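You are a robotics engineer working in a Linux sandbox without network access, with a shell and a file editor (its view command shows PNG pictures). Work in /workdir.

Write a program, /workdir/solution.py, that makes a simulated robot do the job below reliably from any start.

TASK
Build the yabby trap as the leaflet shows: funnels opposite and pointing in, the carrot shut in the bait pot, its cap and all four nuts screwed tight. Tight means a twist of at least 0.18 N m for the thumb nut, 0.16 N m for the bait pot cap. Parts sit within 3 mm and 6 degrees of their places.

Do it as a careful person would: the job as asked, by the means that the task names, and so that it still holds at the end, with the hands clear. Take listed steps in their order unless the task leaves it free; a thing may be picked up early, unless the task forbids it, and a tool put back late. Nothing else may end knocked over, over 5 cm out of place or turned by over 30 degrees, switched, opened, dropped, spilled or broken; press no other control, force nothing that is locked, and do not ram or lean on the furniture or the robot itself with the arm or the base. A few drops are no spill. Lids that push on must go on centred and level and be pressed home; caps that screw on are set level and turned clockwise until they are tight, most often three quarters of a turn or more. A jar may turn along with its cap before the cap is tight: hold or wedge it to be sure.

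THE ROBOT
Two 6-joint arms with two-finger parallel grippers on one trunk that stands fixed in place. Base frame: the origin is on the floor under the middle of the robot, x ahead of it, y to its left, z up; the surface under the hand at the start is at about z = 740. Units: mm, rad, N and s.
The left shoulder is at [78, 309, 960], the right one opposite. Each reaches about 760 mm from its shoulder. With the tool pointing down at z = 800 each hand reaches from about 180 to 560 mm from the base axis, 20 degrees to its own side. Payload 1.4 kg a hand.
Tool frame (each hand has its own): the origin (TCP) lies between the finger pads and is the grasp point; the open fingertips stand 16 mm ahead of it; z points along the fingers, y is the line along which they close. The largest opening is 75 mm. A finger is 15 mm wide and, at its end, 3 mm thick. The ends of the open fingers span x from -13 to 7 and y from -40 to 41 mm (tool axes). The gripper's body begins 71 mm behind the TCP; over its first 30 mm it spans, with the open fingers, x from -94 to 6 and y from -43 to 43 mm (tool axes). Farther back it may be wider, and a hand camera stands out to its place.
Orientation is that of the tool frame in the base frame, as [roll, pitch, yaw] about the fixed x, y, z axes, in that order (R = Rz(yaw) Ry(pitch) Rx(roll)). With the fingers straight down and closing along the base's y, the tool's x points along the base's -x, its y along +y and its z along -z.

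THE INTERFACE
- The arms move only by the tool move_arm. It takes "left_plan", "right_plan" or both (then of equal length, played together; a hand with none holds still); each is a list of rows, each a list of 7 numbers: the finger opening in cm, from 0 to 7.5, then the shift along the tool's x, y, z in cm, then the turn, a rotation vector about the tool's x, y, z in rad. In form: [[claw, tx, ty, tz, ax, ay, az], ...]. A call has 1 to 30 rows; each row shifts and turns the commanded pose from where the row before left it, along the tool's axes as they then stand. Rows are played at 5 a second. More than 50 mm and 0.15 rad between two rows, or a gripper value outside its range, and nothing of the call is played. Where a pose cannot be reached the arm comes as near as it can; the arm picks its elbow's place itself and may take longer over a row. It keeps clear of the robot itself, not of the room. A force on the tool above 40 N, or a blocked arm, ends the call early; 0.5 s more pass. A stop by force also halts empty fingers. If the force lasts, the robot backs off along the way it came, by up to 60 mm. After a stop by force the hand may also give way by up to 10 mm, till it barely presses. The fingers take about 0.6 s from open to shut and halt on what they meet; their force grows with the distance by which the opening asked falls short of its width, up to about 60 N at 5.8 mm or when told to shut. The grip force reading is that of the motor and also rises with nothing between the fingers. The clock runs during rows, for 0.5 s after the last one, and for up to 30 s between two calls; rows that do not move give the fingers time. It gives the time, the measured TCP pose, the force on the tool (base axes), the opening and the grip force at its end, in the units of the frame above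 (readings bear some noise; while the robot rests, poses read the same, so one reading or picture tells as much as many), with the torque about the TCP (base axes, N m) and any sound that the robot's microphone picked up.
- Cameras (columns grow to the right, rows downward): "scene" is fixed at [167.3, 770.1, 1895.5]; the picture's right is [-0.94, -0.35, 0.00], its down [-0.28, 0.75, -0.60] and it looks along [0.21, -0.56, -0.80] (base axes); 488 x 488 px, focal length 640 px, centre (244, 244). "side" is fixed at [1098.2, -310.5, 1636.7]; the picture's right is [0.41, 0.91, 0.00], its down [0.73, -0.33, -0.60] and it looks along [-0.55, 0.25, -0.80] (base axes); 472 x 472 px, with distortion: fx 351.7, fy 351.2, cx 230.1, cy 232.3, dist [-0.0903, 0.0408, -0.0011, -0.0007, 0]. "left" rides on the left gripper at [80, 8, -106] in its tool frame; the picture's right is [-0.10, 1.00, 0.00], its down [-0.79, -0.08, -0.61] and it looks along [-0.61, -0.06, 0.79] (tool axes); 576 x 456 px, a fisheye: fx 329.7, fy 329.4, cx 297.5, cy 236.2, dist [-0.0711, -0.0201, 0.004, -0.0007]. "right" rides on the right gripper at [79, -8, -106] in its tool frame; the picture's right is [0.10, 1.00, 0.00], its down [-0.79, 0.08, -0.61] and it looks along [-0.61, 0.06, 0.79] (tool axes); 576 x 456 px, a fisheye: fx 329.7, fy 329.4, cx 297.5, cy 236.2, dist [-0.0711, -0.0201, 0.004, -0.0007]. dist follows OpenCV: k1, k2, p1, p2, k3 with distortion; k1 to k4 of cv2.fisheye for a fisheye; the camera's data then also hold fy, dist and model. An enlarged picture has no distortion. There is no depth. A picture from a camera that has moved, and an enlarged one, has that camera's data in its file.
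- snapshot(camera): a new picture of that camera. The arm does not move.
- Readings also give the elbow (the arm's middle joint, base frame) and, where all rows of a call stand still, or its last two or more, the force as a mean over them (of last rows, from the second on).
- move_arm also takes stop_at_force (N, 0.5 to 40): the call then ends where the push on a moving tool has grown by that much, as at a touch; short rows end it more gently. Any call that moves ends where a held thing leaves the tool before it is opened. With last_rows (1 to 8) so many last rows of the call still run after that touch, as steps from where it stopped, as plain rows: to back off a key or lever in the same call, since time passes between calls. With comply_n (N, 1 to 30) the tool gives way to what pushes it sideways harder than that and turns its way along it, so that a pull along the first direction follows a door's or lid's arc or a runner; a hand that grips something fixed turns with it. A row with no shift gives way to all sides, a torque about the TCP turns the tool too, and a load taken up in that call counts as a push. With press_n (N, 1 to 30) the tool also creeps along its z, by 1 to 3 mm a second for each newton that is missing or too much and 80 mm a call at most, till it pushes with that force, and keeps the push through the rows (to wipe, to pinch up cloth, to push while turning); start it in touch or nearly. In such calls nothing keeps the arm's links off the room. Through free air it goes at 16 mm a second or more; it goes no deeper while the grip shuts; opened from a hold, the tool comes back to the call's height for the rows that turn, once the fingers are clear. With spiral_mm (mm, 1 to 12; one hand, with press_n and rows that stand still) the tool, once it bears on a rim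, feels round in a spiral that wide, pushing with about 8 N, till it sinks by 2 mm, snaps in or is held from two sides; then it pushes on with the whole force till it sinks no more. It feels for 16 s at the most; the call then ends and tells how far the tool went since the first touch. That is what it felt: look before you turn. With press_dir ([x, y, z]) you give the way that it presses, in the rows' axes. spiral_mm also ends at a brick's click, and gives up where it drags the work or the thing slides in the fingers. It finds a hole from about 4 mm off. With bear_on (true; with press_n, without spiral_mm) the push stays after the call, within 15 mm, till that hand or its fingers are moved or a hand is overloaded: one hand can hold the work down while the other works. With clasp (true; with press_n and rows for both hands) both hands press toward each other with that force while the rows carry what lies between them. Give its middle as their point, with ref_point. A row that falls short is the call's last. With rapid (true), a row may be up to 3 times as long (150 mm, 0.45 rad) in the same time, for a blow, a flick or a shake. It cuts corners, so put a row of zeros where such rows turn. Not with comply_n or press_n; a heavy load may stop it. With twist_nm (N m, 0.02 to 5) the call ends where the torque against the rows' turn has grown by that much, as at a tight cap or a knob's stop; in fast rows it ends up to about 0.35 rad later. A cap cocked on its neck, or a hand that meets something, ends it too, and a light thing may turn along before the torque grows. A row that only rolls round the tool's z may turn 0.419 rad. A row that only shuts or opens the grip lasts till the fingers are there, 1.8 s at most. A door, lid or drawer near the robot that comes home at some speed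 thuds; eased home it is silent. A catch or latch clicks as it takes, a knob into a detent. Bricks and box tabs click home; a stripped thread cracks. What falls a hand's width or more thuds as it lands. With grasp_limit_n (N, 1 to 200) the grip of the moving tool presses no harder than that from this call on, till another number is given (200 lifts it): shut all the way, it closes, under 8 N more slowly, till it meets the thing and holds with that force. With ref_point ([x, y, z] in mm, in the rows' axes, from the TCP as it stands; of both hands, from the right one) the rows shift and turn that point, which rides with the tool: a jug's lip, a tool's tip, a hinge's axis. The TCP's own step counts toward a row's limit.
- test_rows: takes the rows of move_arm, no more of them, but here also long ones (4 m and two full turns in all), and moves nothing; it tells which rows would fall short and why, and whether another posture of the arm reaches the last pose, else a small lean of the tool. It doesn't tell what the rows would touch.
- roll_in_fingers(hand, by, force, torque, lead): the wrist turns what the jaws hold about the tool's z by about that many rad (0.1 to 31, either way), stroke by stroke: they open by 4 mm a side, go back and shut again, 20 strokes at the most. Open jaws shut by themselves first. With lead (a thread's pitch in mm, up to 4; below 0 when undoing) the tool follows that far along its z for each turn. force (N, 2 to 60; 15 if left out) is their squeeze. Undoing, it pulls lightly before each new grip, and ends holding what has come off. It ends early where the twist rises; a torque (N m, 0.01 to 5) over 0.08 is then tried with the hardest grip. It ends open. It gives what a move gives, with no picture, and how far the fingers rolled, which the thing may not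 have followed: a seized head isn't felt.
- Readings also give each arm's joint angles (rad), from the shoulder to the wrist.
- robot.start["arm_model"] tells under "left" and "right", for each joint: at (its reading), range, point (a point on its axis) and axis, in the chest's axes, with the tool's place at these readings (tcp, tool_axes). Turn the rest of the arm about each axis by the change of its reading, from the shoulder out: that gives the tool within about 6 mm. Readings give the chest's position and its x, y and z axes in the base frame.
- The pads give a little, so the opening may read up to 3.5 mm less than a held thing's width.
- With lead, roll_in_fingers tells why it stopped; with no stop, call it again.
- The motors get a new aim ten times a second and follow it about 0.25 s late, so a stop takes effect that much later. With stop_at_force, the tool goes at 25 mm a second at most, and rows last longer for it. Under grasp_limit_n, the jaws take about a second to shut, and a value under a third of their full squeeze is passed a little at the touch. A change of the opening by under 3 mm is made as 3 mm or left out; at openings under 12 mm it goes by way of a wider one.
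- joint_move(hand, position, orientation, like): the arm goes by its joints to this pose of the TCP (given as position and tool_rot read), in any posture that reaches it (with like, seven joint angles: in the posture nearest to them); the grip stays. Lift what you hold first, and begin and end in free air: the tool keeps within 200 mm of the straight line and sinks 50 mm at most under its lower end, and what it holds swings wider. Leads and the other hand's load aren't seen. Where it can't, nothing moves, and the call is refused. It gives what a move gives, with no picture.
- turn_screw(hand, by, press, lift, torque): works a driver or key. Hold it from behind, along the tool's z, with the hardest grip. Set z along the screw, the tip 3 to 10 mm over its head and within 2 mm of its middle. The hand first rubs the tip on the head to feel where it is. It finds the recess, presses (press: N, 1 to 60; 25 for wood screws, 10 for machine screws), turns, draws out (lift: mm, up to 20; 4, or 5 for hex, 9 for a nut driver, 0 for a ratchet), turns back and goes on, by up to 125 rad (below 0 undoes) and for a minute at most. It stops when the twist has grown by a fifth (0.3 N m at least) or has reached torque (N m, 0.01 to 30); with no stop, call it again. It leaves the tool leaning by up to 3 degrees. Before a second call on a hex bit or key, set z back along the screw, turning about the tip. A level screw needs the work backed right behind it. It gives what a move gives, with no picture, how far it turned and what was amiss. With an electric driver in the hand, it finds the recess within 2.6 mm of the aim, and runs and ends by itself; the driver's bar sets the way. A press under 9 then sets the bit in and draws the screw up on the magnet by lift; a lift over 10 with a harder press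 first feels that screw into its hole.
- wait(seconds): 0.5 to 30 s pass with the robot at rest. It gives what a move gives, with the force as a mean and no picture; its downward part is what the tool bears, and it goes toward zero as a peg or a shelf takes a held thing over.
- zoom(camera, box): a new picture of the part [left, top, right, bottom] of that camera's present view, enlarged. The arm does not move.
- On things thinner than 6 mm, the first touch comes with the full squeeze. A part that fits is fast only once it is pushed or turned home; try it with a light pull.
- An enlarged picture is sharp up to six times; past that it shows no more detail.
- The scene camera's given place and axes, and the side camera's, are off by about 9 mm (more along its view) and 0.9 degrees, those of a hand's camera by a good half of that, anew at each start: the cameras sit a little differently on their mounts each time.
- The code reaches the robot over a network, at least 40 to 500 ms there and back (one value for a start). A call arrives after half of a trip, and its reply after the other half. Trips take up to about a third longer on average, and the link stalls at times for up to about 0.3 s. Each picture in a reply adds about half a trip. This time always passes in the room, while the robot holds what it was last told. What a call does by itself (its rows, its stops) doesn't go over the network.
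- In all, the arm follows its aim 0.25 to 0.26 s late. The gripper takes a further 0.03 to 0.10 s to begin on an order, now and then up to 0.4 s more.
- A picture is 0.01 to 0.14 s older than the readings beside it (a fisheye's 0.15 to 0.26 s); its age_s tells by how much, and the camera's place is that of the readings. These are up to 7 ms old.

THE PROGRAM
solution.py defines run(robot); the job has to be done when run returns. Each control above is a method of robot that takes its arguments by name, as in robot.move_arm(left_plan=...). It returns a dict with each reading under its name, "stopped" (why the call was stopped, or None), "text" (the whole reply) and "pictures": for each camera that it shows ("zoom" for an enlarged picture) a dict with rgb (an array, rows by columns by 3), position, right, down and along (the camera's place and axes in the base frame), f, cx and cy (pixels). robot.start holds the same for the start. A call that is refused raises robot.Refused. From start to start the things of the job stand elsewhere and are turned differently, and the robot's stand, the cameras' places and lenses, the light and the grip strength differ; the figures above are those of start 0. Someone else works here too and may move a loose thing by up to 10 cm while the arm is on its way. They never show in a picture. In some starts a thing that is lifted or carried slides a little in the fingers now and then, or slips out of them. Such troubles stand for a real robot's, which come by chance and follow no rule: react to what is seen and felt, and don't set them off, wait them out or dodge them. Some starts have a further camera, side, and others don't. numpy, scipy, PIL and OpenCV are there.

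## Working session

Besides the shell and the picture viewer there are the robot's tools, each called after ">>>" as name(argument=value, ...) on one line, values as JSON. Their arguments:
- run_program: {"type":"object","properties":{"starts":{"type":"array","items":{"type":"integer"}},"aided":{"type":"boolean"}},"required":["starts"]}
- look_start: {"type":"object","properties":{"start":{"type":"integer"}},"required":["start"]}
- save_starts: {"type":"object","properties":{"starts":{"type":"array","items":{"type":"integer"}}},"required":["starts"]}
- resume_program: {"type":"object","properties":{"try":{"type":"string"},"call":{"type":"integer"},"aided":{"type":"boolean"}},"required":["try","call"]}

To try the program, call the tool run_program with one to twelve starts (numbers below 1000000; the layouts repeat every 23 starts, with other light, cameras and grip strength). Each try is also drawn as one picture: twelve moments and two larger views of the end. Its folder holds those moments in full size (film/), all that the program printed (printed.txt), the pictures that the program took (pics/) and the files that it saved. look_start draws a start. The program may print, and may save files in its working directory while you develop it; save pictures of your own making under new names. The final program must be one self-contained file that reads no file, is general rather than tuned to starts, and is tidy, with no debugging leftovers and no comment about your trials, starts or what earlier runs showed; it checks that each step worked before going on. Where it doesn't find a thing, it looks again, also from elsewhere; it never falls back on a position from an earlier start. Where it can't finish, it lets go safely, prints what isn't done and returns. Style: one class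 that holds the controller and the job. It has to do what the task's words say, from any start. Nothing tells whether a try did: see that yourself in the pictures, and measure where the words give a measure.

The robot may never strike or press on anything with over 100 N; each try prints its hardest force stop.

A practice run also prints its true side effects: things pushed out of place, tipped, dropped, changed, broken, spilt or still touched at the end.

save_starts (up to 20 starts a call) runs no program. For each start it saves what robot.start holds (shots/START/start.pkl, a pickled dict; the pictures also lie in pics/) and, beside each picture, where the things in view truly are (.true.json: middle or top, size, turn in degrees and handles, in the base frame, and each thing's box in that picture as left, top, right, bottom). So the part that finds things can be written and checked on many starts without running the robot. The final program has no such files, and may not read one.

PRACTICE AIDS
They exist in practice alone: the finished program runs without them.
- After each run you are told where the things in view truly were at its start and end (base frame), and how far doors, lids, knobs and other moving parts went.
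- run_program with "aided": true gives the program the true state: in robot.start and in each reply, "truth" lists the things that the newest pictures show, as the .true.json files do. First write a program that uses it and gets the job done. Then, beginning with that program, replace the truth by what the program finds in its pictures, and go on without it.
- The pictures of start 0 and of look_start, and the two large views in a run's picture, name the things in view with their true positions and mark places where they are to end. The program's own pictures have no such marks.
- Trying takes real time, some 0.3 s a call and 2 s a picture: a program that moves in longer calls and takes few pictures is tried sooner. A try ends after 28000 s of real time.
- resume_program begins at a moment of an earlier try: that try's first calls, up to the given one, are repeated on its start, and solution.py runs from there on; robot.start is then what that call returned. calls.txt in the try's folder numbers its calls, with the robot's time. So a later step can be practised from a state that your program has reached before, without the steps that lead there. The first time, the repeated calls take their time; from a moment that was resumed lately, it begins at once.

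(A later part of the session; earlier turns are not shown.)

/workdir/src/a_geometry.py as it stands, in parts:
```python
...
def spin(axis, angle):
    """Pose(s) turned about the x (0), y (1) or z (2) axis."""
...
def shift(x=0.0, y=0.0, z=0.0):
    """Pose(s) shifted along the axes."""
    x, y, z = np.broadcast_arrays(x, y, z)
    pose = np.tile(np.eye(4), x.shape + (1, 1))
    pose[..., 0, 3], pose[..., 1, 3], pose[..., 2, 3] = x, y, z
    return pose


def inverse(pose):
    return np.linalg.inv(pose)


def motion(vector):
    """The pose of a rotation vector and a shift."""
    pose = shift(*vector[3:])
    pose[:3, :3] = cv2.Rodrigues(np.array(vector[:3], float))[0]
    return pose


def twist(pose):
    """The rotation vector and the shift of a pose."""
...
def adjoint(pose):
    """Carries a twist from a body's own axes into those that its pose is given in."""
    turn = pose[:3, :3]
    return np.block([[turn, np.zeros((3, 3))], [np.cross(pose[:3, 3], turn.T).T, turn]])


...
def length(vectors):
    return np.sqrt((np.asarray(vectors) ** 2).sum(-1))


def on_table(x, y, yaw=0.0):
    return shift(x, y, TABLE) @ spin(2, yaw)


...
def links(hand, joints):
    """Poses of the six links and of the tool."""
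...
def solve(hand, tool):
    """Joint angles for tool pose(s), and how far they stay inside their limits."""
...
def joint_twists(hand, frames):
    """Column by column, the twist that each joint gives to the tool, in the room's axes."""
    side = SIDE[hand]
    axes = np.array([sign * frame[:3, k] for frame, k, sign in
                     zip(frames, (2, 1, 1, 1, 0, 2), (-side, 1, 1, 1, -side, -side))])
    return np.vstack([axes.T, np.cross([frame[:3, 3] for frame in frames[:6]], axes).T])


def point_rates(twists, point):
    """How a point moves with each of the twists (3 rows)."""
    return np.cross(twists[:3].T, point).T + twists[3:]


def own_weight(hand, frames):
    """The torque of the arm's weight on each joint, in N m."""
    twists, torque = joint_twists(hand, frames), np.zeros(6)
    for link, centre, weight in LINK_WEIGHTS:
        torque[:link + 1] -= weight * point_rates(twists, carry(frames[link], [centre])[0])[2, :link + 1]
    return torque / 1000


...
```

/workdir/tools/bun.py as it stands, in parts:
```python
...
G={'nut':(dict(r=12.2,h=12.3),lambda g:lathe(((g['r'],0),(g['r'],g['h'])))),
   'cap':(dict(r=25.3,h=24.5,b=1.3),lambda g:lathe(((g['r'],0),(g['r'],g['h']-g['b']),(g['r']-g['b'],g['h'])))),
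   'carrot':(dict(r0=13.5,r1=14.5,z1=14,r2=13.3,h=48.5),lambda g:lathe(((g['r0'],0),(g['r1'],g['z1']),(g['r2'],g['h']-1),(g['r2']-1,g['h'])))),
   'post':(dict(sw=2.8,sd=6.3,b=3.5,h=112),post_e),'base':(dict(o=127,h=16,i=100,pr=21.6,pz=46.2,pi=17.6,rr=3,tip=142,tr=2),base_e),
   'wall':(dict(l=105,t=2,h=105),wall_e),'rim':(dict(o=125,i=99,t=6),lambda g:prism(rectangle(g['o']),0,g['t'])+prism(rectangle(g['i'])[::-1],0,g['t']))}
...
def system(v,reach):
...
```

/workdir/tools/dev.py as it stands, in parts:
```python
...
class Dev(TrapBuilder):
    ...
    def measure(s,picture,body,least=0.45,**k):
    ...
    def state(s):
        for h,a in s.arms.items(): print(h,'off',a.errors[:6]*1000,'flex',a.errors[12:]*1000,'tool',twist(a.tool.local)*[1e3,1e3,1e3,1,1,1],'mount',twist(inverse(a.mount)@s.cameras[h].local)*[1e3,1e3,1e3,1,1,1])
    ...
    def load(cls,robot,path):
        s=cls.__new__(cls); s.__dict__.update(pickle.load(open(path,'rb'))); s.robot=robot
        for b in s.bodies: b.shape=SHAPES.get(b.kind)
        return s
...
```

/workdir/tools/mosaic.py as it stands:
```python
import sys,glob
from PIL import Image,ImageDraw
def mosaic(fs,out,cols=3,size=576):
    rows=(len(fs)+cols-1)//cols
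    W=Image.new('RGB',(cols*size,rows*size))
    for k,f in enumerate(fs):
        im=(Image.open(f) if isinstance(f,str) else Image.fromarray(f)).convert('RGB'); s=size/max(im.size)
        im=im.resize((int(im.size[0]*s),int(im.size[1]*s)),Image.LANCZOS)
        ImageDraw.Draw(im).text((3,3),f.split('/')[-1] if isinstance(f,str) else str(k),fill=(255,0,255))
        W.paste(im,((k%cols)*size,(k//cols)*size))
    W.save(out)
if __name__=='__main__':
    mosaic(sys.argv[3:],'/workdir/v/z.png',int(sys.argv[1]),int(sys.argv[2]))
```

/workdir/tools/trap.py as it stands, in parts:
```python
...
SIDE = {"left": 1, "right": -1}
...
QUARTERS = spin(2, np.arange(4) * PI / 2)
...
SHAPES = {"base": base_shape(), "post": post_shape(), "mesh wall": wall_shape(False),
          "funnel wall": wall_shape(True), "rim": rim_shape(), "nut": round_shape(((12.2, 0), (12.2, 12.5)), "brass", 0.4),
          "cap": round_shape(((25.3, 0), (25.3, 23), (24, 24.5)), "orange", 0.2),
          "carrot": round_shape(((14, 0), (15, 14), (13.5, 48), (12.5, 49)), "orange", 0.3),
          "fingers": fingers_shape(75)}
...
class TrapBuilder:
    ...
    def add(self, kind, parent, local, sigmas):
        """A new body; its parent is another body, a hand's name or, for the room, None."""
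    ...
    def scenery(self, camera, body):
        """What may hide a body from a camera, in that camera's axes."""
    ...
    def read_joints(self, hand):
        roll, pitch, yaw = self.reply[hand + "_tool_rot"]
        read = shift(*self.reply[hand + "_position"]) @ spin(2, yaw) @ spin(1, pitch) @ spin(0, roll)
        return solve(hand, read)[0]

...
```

```bash
cd /workdir/tools; python3 - <<'E'
import json,glob
for t in json.load(open(glob.glob('../shots/19/pics/*side.true.json')[0]))['things']: print(t)
E
cat > kfit.py <<'E'
from dev import *
from scipy.optimize import least_squares
import bun
V=pickle.load(open('../v/bun.pkl','rb'))
if not os.path.exists('../v/k7.pkl'):
    import cal2
    W,g=pickle.load(open('../v/cal2.pkl','rb')); out=[]
    st=pickle.load(open('../shots/19/start.pkl','rb')); s=Dev(SimpleNamespace(start=st))
    for v in W:
        l=v['l']
        if l['tag']!='cal': continue
        h=l['cam']; s.reply=l['r']; q=s.read_joints(h); s.arms[h].joints=q; b=s.add('base',None,np.eye(4),[1]*6)
        sc=s.scenery(h,b); sc.solids=[]; s.parts=[]
        u=dict(p=l['pic'],kind='base',model=SHAPES['base'],obj=('base',),rel=inverse(v['C']),scen=sc,h=h,q=q,way=np.sign(solve(h,l['cmd'][h])[0]-q),n=0)
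        bun.G['base'][0].update(o=126.8,h=16,i=99.9,pr=21.46,pz=46.3,pi=17.43,rr=2.88)
        for it in range(4):
            A,B,d,w=bun.system(u,3); u['info']=A.T@(w[:,None]*A); u['rel']=u['rel']@motion(np.linalg.solve(u['info'],A.T@(w*d)))
        out.append({k:x for k,x in u.items() if k not in('p','scen','model')})
    pickle.dump(out,open('../v/k7.pkl','wb'))
V=[v for v in V if v['kind'] in('base','post','wall','rim')]+pickle.load(open('../v/k7.pkl','rb'))
st=pickle.load(open('../shots/19/start.pkl','rb')); s=Dev(SimpleNamespace(start=st)); Dev.dump=False; Dev.quiet=True
for h in SIDE: s.measure(dict(st['pictures'][h],camera=h),s.arms[h].tool)
OB={('base',):on_table(301,7,np.radians(3)),('rim',):on_table(767,-253,np.radians(-5)),('post',):on_table(354,334,np.radians(-70))}
for k,(x,y) in {('mesh wall',3):(556,143),('funnel wall',5):(551.3,251),('funnel wall',6):(550.3,305)}.items(): OB[k]=shift(x,y,747.8)@spin(2,np.radians(2))
def run(h,terms,show=False):
    W=[v for v in V if v['h']==h]; keys=sorted({v['obj'] for v in W})
    sig={'off':[.016]*6,'flex':[1e-5,.002,.003,.01,.01,.01],'back':[.004]*6,'sgn':[1e-5,.004,.004,.006,.006,.006],'scale':[.01]*6,'geo':([.003]*3+[1.5]*3)*6,'tilt':[.002]*12,'sin':[.01]*12,'mount':[.004]*3+[2.]*3}
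    names=list(terms)+['mount']; pr=np.concatenate([sig[t] for t in names]+[([.04,.004,.006,.5,2,.7] if 'wall' in k[0] else [1e-4,1e-4,.006,.35,.35,.3]) for k in keys]); n=len(pr)
    rows=[];rhs=[];Ns=[];Js=[]
    for v in W:
        F=links(h,v['q']); tw=joint_twists(h,F); tq=own_weight(h,F); cam=F[6]@s.cameras[h].local; M=OB[v['obj']]
        if v['kind']=='base': M=min((M@Q for Q in QUARTERS),key=lambda M:length(twist(inverse(M)@cam@v['rel'])[:3]))
        e=twist(inverse(M)@cam@v['rel']); Ad=adjoint(inverse(M))
        J={'off':tw,'flex':tw*tq,'back':tw*v['way'],'sgn':tw*np.tanh(tq/.05),'scale':tw*(v['q']-[0,.5,1.4,.9,1.57,0]),'sin':np.hstack([tw*np.sin(2*v['q']),tw*np.cos(2*v['q'])]),'geo':np.hstack([adjoint(f) for f in [shift(60,300*SIDE[h],960)]+F[:5]]),'mount':adjoint(cam)}
        J=np.hstack([-Ad@J[t] for t in names]+[np.eye(6)*(k==v['obj']) for k in keys])
        N=np.linalg.inv(v['info']+np.eye(6)*1e-3)+np.diag([.001**2]*3+[.1**2]*3); Js.append((J,e,N,Ad@tw)); v['tq']=tq
    best=None
    for wob in (.0007,.001,.0015,.002,.003,.004,.006):
        H=np.diag(pr**-2.); b=np.zeros(n); c=0
        for J,e,N,A in Js: S=N+wob**2*A@A.T; Si=np.linalg.inv(S); H=H+J.T@Si@J; b+=J.T@Si@e; c+=e@Si@e+np.linalg.slogdet(S)[1]
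        x=np.linalg.solve(H,b); ev=c-b@x+np.linalg.slogdet(H*np.outer(pr,pr))[1]
        if best is None or ev<best[0]: best=(ev,wob,x,np.sqrt(np.diag(np.linalg.inv(H))))
    ev,wob,x,sd=best; print(h,terms,'evidence %.1f wob %.1f'%(ev,wob*1000))
    if show:
        i=0
        for t in names: m=len(sig[t]); k=np.where(np.array(sig[t])<.1,1000,1); print('   ',t,x[i:i+m]*k,'+-',sd[i:i+m]*k); i+=m
        if show>1:
          for v,(J,e,N,A) in zip(W,Js): r=e-J@x; dq=-wob**2*A.T@np.linalg.solve(N+wob**2*A@A.T,r); print(v['n'],v['kind'],dq*1000,v['way'],v['tq'][1:],v['q'][[0,4,5]])
if __name__=='__main__':
  for h in SIDE:
    for t in (('off',),('off','flex'),('off','flex','back'),('off','flex','sgn'),('off','flex','back','sgn'),('off','flex','back','scale'),('off','flex','back','geo'),('off','flex','back','sin'),('off','flex','back','sgn','scale','geo')): run(h,t,len(t)==6 or t[-1]=='back')
E
python3 kfit.py
```

```text
{'name': 'yabby trap base', 'centre': [301.0, 7.0, 811.0], 'size': [254.0, 254.0, 142.0], 'yaw': -177.0, 'tilt': 0, 'foot_top_z': [740.0, 882.0], 'box': [131, 196, 243, 299]}
{'name': 'corner post', 'centre': [362.0, 451.0, 796.0], 'size': [22.0, 22.0, 112.0], 'yaw': -102.0, 'tilt': 0, 'foot_top_z': [740.0, 852.0], 'box': [117, 149, 130, 177]}
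{'name': 'mesh wall', 'centre': [556.0, 143.0, 800.0], 'size': [210.0, 4.0, 105.0], 'yaw': 2.0, 'tilt': 2, 'foot_top_z': [748.0, 853.0], 'box': [196, 160, 244, 213]}
{'name': 'corner post', 'centre': [420.0, 386.0, 796.0], 'size': [22.0, 22.0, 112.0], 'yaw': -99.0, 'tilt': 0, 'foot_top_z': [740.0, 852.0], 'box': [141, 152, 153, 180]}
{'name': 'mesh wall', 'centre': [554.0, 197.0, 800.0], 'size': [210.0, 4.0, 105.0], 'yaw': 2.0, 'tilt': 2, 'foot_top_z': [748.0, 853.0], 'box': [185, 152, 233, 203]}
{'name': 'corner post', 'centre': [465.0, 511.0, 796.0], 'size': [22.0, 22.0, 112.0], 'yaw': -89.0, 'tilt': 0, 'foot_top_z': [740.0, 852.0], 'box': [131, 127, 144, 155]}
{'name': 'funnel wall', 'centre': [551.0, 260.0, 800.0], 'size': [210.0, 22.0, 105.0], 'yaw': 2.0, 'tilt': 2, 'foot_top_z': [747.0, 853.0], 'box': [175, 144, 223, 195]}
{'name': 'corner post', 'centre': [354.0, 334.0, 796.0], 'size': [22.0, 22.0, 112.0], 'yaw': -70.0, 'tilt': 0, 'foot_top_z': [740.0, 852.0], 'box': [134, 170, 146, 198]}
{'name': 'funnel wall', 'centre': [550.0, 314.0, 800.0], 'size': [210.0, 22.0, 105.0], 'yaw': 2.0, 'tilt': 2, 'foot_top_z': [747.0, 853.0], 'box': [165, 135, 213, 186]}
{'name': 'carrot chunk', 'centre': [428.0, -336.0, 764.0], 'size': [30.0, 30.0, 49.0], 'yaw': -105.0, 'tilt': 0, 'foot_top_z': [740.0, 789.0], 'box': [284, 301, 295, 316]}
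{'name': 'top rim', 'centre': [767.0, -253.0, 764.0], 'size': [250.0, 250.0, 49.0], 'yaw': -5.0, 'tilt': 0, 'foot_top_z': [740.0, 789.0], 'box': [294, 196, 400, 282]}
{'name': 'thumb nut', 'centre': [344.0, -422.0, 746.0], 'size': [26.0, 26.0, 13.0], 'yaw': 110.0, 'tilt': 0, 'foot_top_z': [740.0, 753.0], 'box': [283, 343, 293, 353]}
{'name': 'thumb nut', 'centre': [302.0, -204.0, 746.0], 'size': [26.0, 26.0, 13.0], 'yaw': 41.0, 'tilt': 0, 'foot_top_z': [740.0, 753.0], 'box': [225, 301, 233, 310]}
{'name': 'thumb nut', 'centre': [543.0, -369.0, 746.0], 'size': [26.0, 26.0, 13.0], 'yaw': -108.0, 'tilt': 0, 'foot_top_z': [740.0, 753.0], 'box': [319, 293, 328, 301]}
{'name': 'thumb nut', 'centre': [521.0, -574.0, 746.0], 'size': [26.0, 26.0, 13.0], 'yaw': -37.0, 'tilt': 0, 'foot_top_z': [740.0, 753.0], 'box': [363, 343, 373, 353]}
{'name': 'bait pot cap', 'centre': [497.0, -134.0, 752.0], 'size': [52.0, 52.0, 25.0], 'yaw': -16.0, 'tilt': 0, 'foot_top_z': [740.0, 765.0], 'box': [254, 249, 270, 264]}
left ('off',) evidence -871.7 wob 3.0
left ('off', 'flex') evidence -875.9 wob 3.0
left ('off', 'flex', 'back') evidence -870.6 wob 3.0
    off [ 0.17 -7.39 15.05 -9.98 -3.67 12.12] +- [0.75 2.94 8.95 2.17 0.84 4.02]
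    flex [ 0.    0.09 -0.53  7.01  4.62 -0.  ] +- [ 0.01  0.33  1.68  2.14  5.06 10.  ]
    back [-1.98  0.53 -0.94  0.14 -0.42  0.4 ] +- [0.57 0.69 0.7  0.64 0.71 0.67]
    mount [-0.89 -0.07 -1.   -0.01  1.96 -2.46] +- [0.9  2.39 3.04 0.49 0.39 0.41]
left ('off', 'flex', 'sgn') evidence -875.5 wob 3.0
left ('off', 'flex', 'back', 'sgn') evidence -870.3 wob 3.0
left ('off', 'flex', 'back', 'scale') evidence -876.4 wob 3.0
left ('off', 'flex', 'back', 'geo') evidence -1135.0 wob 1.0
left ('off', 'flex', 'back', 'sin') evidence -882.7 wob 3.0
left ('off', 'flex', 'back', 'sgn', 'scale', 'geo') evidence -1124.5 wob 0.7
    off [ -1.13  -1.63   3.98  -1.95 -17.34   8.61] +- [ 4.77  9.84 10.48  6.79  4.47  4.81]
    flex [ 0.    1.27 -0.87  7.24  5.18 -0.  ] +- [ 0.01  0.87  1.48  3.62  8.43 10.  ]
    back [-2.55 -0.49 -0.26  0.09 -0.6  -0.68] +- [0.2  0.27 0.24 0.23 0.26 0.39]
    sgn [ 0.   -0.1   0.25  1.04  0.96 -0.  ] +- [0.01 3.92 3.93 0.38 0.46 6.  ]
    scale [ 4.48 -1.14  3.93  1.35 -1.8   0.29] +- [2.16 6.16 3.28 3.68 4.95 0.48]
    geo [  1.04 -19.37   0.04  -0.48   1.14  -1.53   1.2    0.07   0.04   0.74   0.3   -1.53   0.4   -0.06   3.64  -0.19   0.3   -0.23  -1.11   0.14   1.28   0.51   0.3   -1.2    0.52  -0.07   0.66  -0.35
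   0.3    0.11   0.61   2.23  -0.3   -0.35  -0.77  -1.13] +- [0.92 0.96 2.95 0.76 0.43 1.24 1.93 2.97 2.95 1.03 1.31 1.24 1.34 2.97 1.36 1.39 1.31 0.86 1.32 2.97 1.26 1.34 1.31 0.82 2.94 2.96 1.43 1.11 1.31 0.79 2.95 1.5  2.95 1.11 0.32 1.22]
    mount [-2.03 -1.25 -1.68  0.06  1.29 -1.54] +- [0.54 2.35 3.02 0.47 0.79 0.98]
right ('off',) evidence -686.7 wob 4.0
right ('off', 'flex') evidence -683.0 wob 4.0
right ('off', 'flex', 'back') evidence -673.4 wob 4.0
    off [-11.71   2.5   10.41  20.12   2.75  -1.36] +- [0.89 4.06 9.84 2.09 1.04 4.08]
    flex [ 0.    0.69 -2.82  3.41  0.8   0.  ] +- [ 0.01  0.43  1.85  2.34  5.44 10.  ]
    back [-1.54 -0.19  1.83 -0.08 -0.39  0.02] +- [0.82 0.97 0.97 0.89 1.03 0.85]
    mount [-2.94  3.24  2.2   0.2   1.02  0.21] +- [0.99 2.45 3.06 0.51 0.36 0.4 ]
right ('off', 'flex', 'sgn') evidence -680.9 wob 4.0
right ('off', 'flex', 'back', 'sgn') evidence -670.6 wob 4.0
right ('off', 'flex', 'back', 'scale') evidence -708.0 wob 3.0
right ('off', 'flex', 'back', 'geo') evidence -963.6 wob 0.7
right ('off', 'flex', 'back', 'sin') evidence -703.3 wob 3.0
right ('off', 'flex', 'back', 'sgn', 'scale', 'geo') evidence -956.4 wob 0.7
    off [ -1.86   8.43   0.54  13.04 -13.88  -3.82] +- [ 4.69  9.73 10.29  6.57  4.35  4.83]
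    flex [ 0.    0.34  1.37  5.18  1.58 -0.  ] +- [ 0.01  0.82  1.36  3.47  7.95 10.  ]
    back [-2.2  -0.67  0.01  0.27 -0.87 -0.54] +- [0.27 0.31 0.35 0.33 0.31 0.35]
    sgn [ 0.    0.53  0.03  1.9   0.53 -0.  ] +- [0.01 3.92 3.93 0.53 0.55 6.  ]
    scale [-3.96  1.72  1.13  2.2  -1.88  0.02] +- [2.02 5.66 3.33 3.49 4.07 0.44]
    geo [ -5.25 -17.35  -0.07   4.25  -3.4   -1.18  -0.22   0.39  -0.07   0.89  -0.17  -1.18  -0.38   0.3    0.4    0.26  -0.17   0.76  -1.34   0.02  -1.57  -0.47  -0.17   0.09  -0.44   0.46   0.65   0.07
  -0.17  -0.46  -0.49  -1.06  -0.13   0.07   0.95  -0.91] +- [1.39 1.36 2.95 0.88 0.62 1.25 1.88 2.97 2.95 1.12 1.31 1.25 1.2  2.97 1.23 1.39 1.31 0.86 1.12 2.97 1.25 1.34 1.31 0.78 2.94 2.96 1.39 1.12 1.31 0.73 2.95 1.16 2.95 1.12 0.34 1.21]
    mount [-2.42  1.26  0.83 -0.33  1.32 -1.03] +- [0.5  2.34 3.02 0.47 0.76 0.98]
```

```bash
cd /workdir/tools; python3 - <<'E'
s=open('kfit.py').read()
s=s.replace("'tilt':[.002]*12","'root':[.02,.02,1e-4,3,3,3],'geo':([.0015]*3+[.7]*3)*6,'b1':[.003]")
s=s.replace("J={'off':tw,","J={'off':tw,'root':adjoint(shift(60,300*SIDE[h],960)),'b1':tw[:,:1]*v['way'][0],")
s=s[:s.index("if __name__")]+'''
for h in SIDE:
    for t in (('off','root','flex'),('off','root','flex','b1'),('off','root','b1'),('off','root','flex','back'),('off','root','flex','b1','sgn'),('off','root','flex','b1','scale'),('off','root','flex','b1','geo'),('off','root','flex','b1','sin'),('off','root','flex','back','sgn','sin')): run(h,t,len(t)==6)
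'''
open('kfit.py','w').write(s)
E
python3 kfit.py; cat > t2.py <<'E'
from dev import *
S=pickle.load(open('../runs/009_start19/state.pkl','rb'))
for h in SIDE:
    X=[];Y=[]
    for m in S['moves']:
        if m['hand']!=h: continue
        F=links(h,m['q']); tw=joint_twists(h,F); p=F[6][:3,3]
        tau=np.array(m['F'])@point_rates(tw,p)/1000+np.array(m['T'])@tw[:3]
        last=np.sign(m['aims'][-1]-m['aims'][-4]); e=m['c']-m['q']; X.append(e); Y.append(tau)
        print(h[0],'e',e*1000,'way',last,'tau',tau,'g',own_weight(h,F)[1:5])
    X=np.array(X);Y=np.array(Y); print((X*Y).sum(0)/(X*X).sum(0))
E
python3 t2.py | cut -c1-190 | awk 'NR%2==1 || /^\[/'
```

```text
left ('off', 'root', 'flex') evidence -1115.3 wob 1.5
left ('off', 'root', 'flex', 'b1') evidence -1195.4 wob 1.0
left ('off', 'root', 'b1') evidence -1120.6 wob 1.0
left ('off', 'root', 'flex', 'back') evidence -1179.8 wob 1.0
left ('off', 'root', 'flex', 'b1', 'sgn') evidence -1195.0 wob 1.0
left ('off', 'root', 'flex', 'b1', 'scale') evidence -1186.5 wob 1.0
left ('off', 'root', 'flex', 'b1', 'geo') evidence -1197.1 wob 1.0
left ('off', 'root', 'flex', 'b1', 'sin') evidence -1194.4 wob 0.7
left ('off', 'root', 'flex', 'back', 'sgn', 'sin') evidence -1173.6 wob 0.7
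    off [ -5.85   9.33   5.54  -8.45 -15.1    8.63] +- [1.14 7.48 7.91 3.77 0.9  3.87]
    root [  0.65 -22.31   0.    -0.93   1.2   -2.76] +- [0.86 0.95 0.1  0.51 0.34 1.01]
    flex [ 0.    0.23 -0.65 12.41 -0.05 -0.  ] +- [ 0.01  0.77  1.22  2.98  7.33 10.  ]
    back [-2.44 -0.43 -0.55 -0.11 -0.71 -0.26] +- [0.19 0.26 0.26 0.22 0.26 0.36]
    sgn [ 0.    0.58  0.35 -0.49  0.81 -0.  ] +- [0.01 3.9  3.9  0.47 0.56 6.  ]
    sin [ 3.12  2.55 -0.46  5.67  2.79 -1.07 -0.62 -0.17  0.11 -1.77  0.45 -0.47] +- [0.89 2.86 0.9  1.22 3.15 0.54 0.86 2.45 1.13 1.78 0.97 0.42]
    mount [-1.84 -1.9  -2.16  0.02  2.09 -2.65] +- [0.52 2.34 3.01 0.46 0.35 0.33]
right ('off', 'root', 'flex') evidence -939.1 wob 1.5
right ('off', 'root', 'flex', 'b1') evidence -1010.0 wob 0.7
right ('off', 'root', 'b1') evidence -916.2 wob 1.5
right ('off', 'root', 'flex', 'back') evidence -1015.8 wob 0.7
right ('off', 'root', 'flex', 'b1', 'sgn') evidence -1032.1 wob 0.7
right ('off', 'root', 'flex', 'b1', 'scale') evidence -1004.2 wob 0.7
right ('off', 'root', 'flex', 'b1', 'geo') evidence -1025.0 wob 0.7
right ('off', 'root', 'flex', 'b1', 'sin') evidence -985.1 wob 0.7
right ('off', 'root', 'flex', 'back', 'sgn', 'sin') evidence -984.3 wob 0.7
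    off [ -1.26   3.14  -5.44  14.34 -16.53  -3.19] +- [1.1  7.96 7.99 3.28 1.01 3.88]
    root [ -5.94 -21.42  -0.     5.63  -3.27  -1.67] +- [1.21 1.23 0.1  0.5  0.5  0.91]
    flex [ 0.    1.43  2.12  3.68 -3.96 -0.  ] +- [ 0.01  0.74  1.36  2.9   8.73 10.  ]
    back [-2.35 -0.68  0.01  0.25 -0.98 -0.57] +- [0.26 0.32 0.35 0.35 0.31 0.33]
    sgn [ 0.    0.2  -0.34  2.07  0.58 -0.  ] +- [0.01 3.9  3.91 0.57 0.63 6.  ]
    sin [-0.32 -1.56 -1.47 -0.21  3.01  0.36  0.42  2.27  0.86 -0.87  0.48 -0.04] +- [0.83 2.57 0.82 1.12 3.4  0.45 0.76 2.73 1.32 1.78 0.95 0.51]
    mount [-1.84  1.21  0.75 -0.18  2.07 -1.86] +- [0.44 2.34 3.02 0.46 0.25 0.28]
l e [ 4.26  7.7  -1.39  1.23 -0.36 -3.58] way [ 1.  1.  1. -1. -1. -1.] tau [-0.27 -0.27  0.05  0.28  0.13  0.03] g [6.78 5.59 0.31 0.1 ]
l e [-1.33  7.69 -3.06 -1.78 -4.48 -3.57] way [-1.  1. -1. -1. -1. -1.] tau [ 0.46  0.33  1.41  1.13 -0.08 -0.11] g [10.19  5.23  0.    0.01]
l e [  1.14  -9.89   8.2  -10.17   4.6    3.88] way [ 1. -1.  1. -1.  1.  1.] tau [-0.24 -0.36 -1.44 -0.91  0.14 -0.03] g [ 5.79  5.37  0.7  -0.11]
l e [ 2.06 -8.5   3.98 -4.12 -5.78 -4.12] way [ 1. -1.  1. -1. -1. -1.] tau [-0.08 -0.41 -1.11 -0.65  0.05 -0.01] g [6.   5.52 0.31 0.09]
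l e [-4.51  0.98  6.25 -4.92 -5.68  3.81] way [-1.  1.  1. -1. -1.  1.] tau [ 0.11 -0.32 -0.83 -0.45 -0.09  0.05] g [ 6.2   4.87 -0.03  0.  ]
l e [ 7.45  4.69 -4.26  2.95  4.21  7.93] way [ 1.  1. -1.  1. -1.  1.] tau [-0.52  0.13  1.15  0.69  0.29 -0.14] g [ 7.06  5.75  1.09 -0.17]
l e [ 3.61 -4.33 22.2  -9.57  9.71  4.77] way [ 1.  1. -1.  1.  1.  1.] tau [ 0.34 -1.21 -1.95 -1.76  0.05  0.26] g [12.88  5.4   0.12 -0.36]
l e [ -5.99 -14.45   7.73  -3.2   -8.83 -10.34] way [-1. -1.  1. -1. -1. -1.] tau [-0.69  0.12 -0.87 -0.87  0.27 -0.17] g [10.82  5.26  0.02  0.45]
l e [ -7.93 -12.36  12.59  -7.18  -5.39  -8.45] way [-1. -1.  1. -1. -1. -1.] tau [ 0.18 -0.03 -1.08 -0.67 -0.07  0.08] g [ 5.43  5.85  1.22 -0.01]
l e [  5.21  -1.86  16.53 -12.46   9.77   6.13] way [ 1.  1. -1.  1.  1.  1.] tau [-0.21  1.24  2.03  1.78 -0.02 -0.32] g [12.39  5.4   0.13 -0.19]
l e [-1.54 -3.44  7.14 -4.58 -7.17 -3.47] way [-1.  1. -1.  1. -1. -1.] tau [ 0.55  0.42  1.33  0.96 -0.15  0.16] g [6.97 5.78 0.56 0.19]
[-20.97  14.93 -42.37  32.69   4.92 -10.17]
r e [ -3.4  -11.74   9.1   -8.36  -6.24  -1.29] way [-1. -1.  1. -1. -1. -1.] tau [-0.6  -0.23 -1.58 -1.04  0.3  -0.16] g [6.96 4.73 0.32 0.39]
r e [ -2.33 -11.79   2.13  -1.26  -2.5   -3.8 ] way [-1. -1.  1. -1. -1. -1.] tau [ 0.42  0.27 -0.49 -0.62 -0.18 -0.07] g [9.13 5.2  0.05 0.15]
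r e [ -5.23  14.72 -15.58  11.13  -7.21  -2.24] way [-1.  1. -1.  1. -1. -1.] tau [-0.12  0.59  1.39  0.81  0.16 -0.07] g [7.97 5.36 0.04 0.  ]
r e [ -6.89  -0.16   6.99   0.07 -10.94  -5.89] way [-1.  1.  1. -1. -1. -1.] tau [ 0.46 -0.1   0.21  0.2  -0.32  0.07] g [5.31 3.13 0.06 0.47]
r e [-0.3   5.03  8.05 -2.04 -2.97 -2.11] way [-1.  1.  1.  1. -1. -1.] tau [ 0.07 -0.17  0.09  0.17 -0.04  0.04] g [ 5.75  3.74 -0.06  0.2 ]
r e [  4.08  20.46 -16.01  10.24  12.18   3.92] way [ 1.  1. -1.  1.  1.  1.] tau [-0.46  0.72  1.7   1.46  0.13 -0.27] g [12.36  5.11 -0.14 -0.19]
r e [-1.65 -9.75 -3.93  2.63  5.86  8.65] way [-1. -1.  1. -1.  1.  1.] tau [ 0.34  0.16 -1.29 -1.21 -0.15  0.11] g [11.7   5.54  0.54 -0.07]
r e [-2.64  9.49  1.65 -0.7  -9.39 -3.65] way [-1.  1.  1. -1. -1. -1.] tau [-0.27 -0.48 -0.61 -0.19 -0.01  0.01] g [ 8.82  4.07 -0.17  0.48]
r e [ 0.69 12.03 -0.04 -8.69 -5.02 -6.43] way [ 1.  1.  1. -1. -1. -1.] tau [-0.21 -0.43 -0.35 -0.19  0.14 -0.  ] g [ 5.4   3.84  1.28 -0.1 ]
r e [ -5.78  23.32 -26.63  16.75 -10.75  -5.33] way [-1.  1. -1.  1. -1. -1.] tau [-0.95 -1.65 -1.92 -1.51  0.3  -0.27] g [14.38  6.03  0.71  0.39]
r e [ -6.36  23.73 -25.49  16.45 -12.13  -6.9 ] way [-1.  1. -1.  1. -1. -1.] tau [ 0.49  0.87  1.68  1.47 -0.17  0.16] g [14.42  6.42  1.11  0.07]
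r e [-0.91 -3.51  2.   -2.04 -7.74 -7.81] way [ 1. -1.  1. -1. -1. -1.] tau [-0.42 -0.2  -1.   -0.61  0.23 -0.03] g [2.35 6.44 1.43 0.12]
r e [  6.55  -9.61  10.1  -12.94   9.41   5.72] way [ 1. -1.  1. -1.  1.  1.] tau [-0.49 -0.14 -0.84 -0.57  0.19 -0.04] g [3.76 6.65 1.56 0.01]
[-44.67  -2.53 -42.41  43.5    3.18  -2.72]
```

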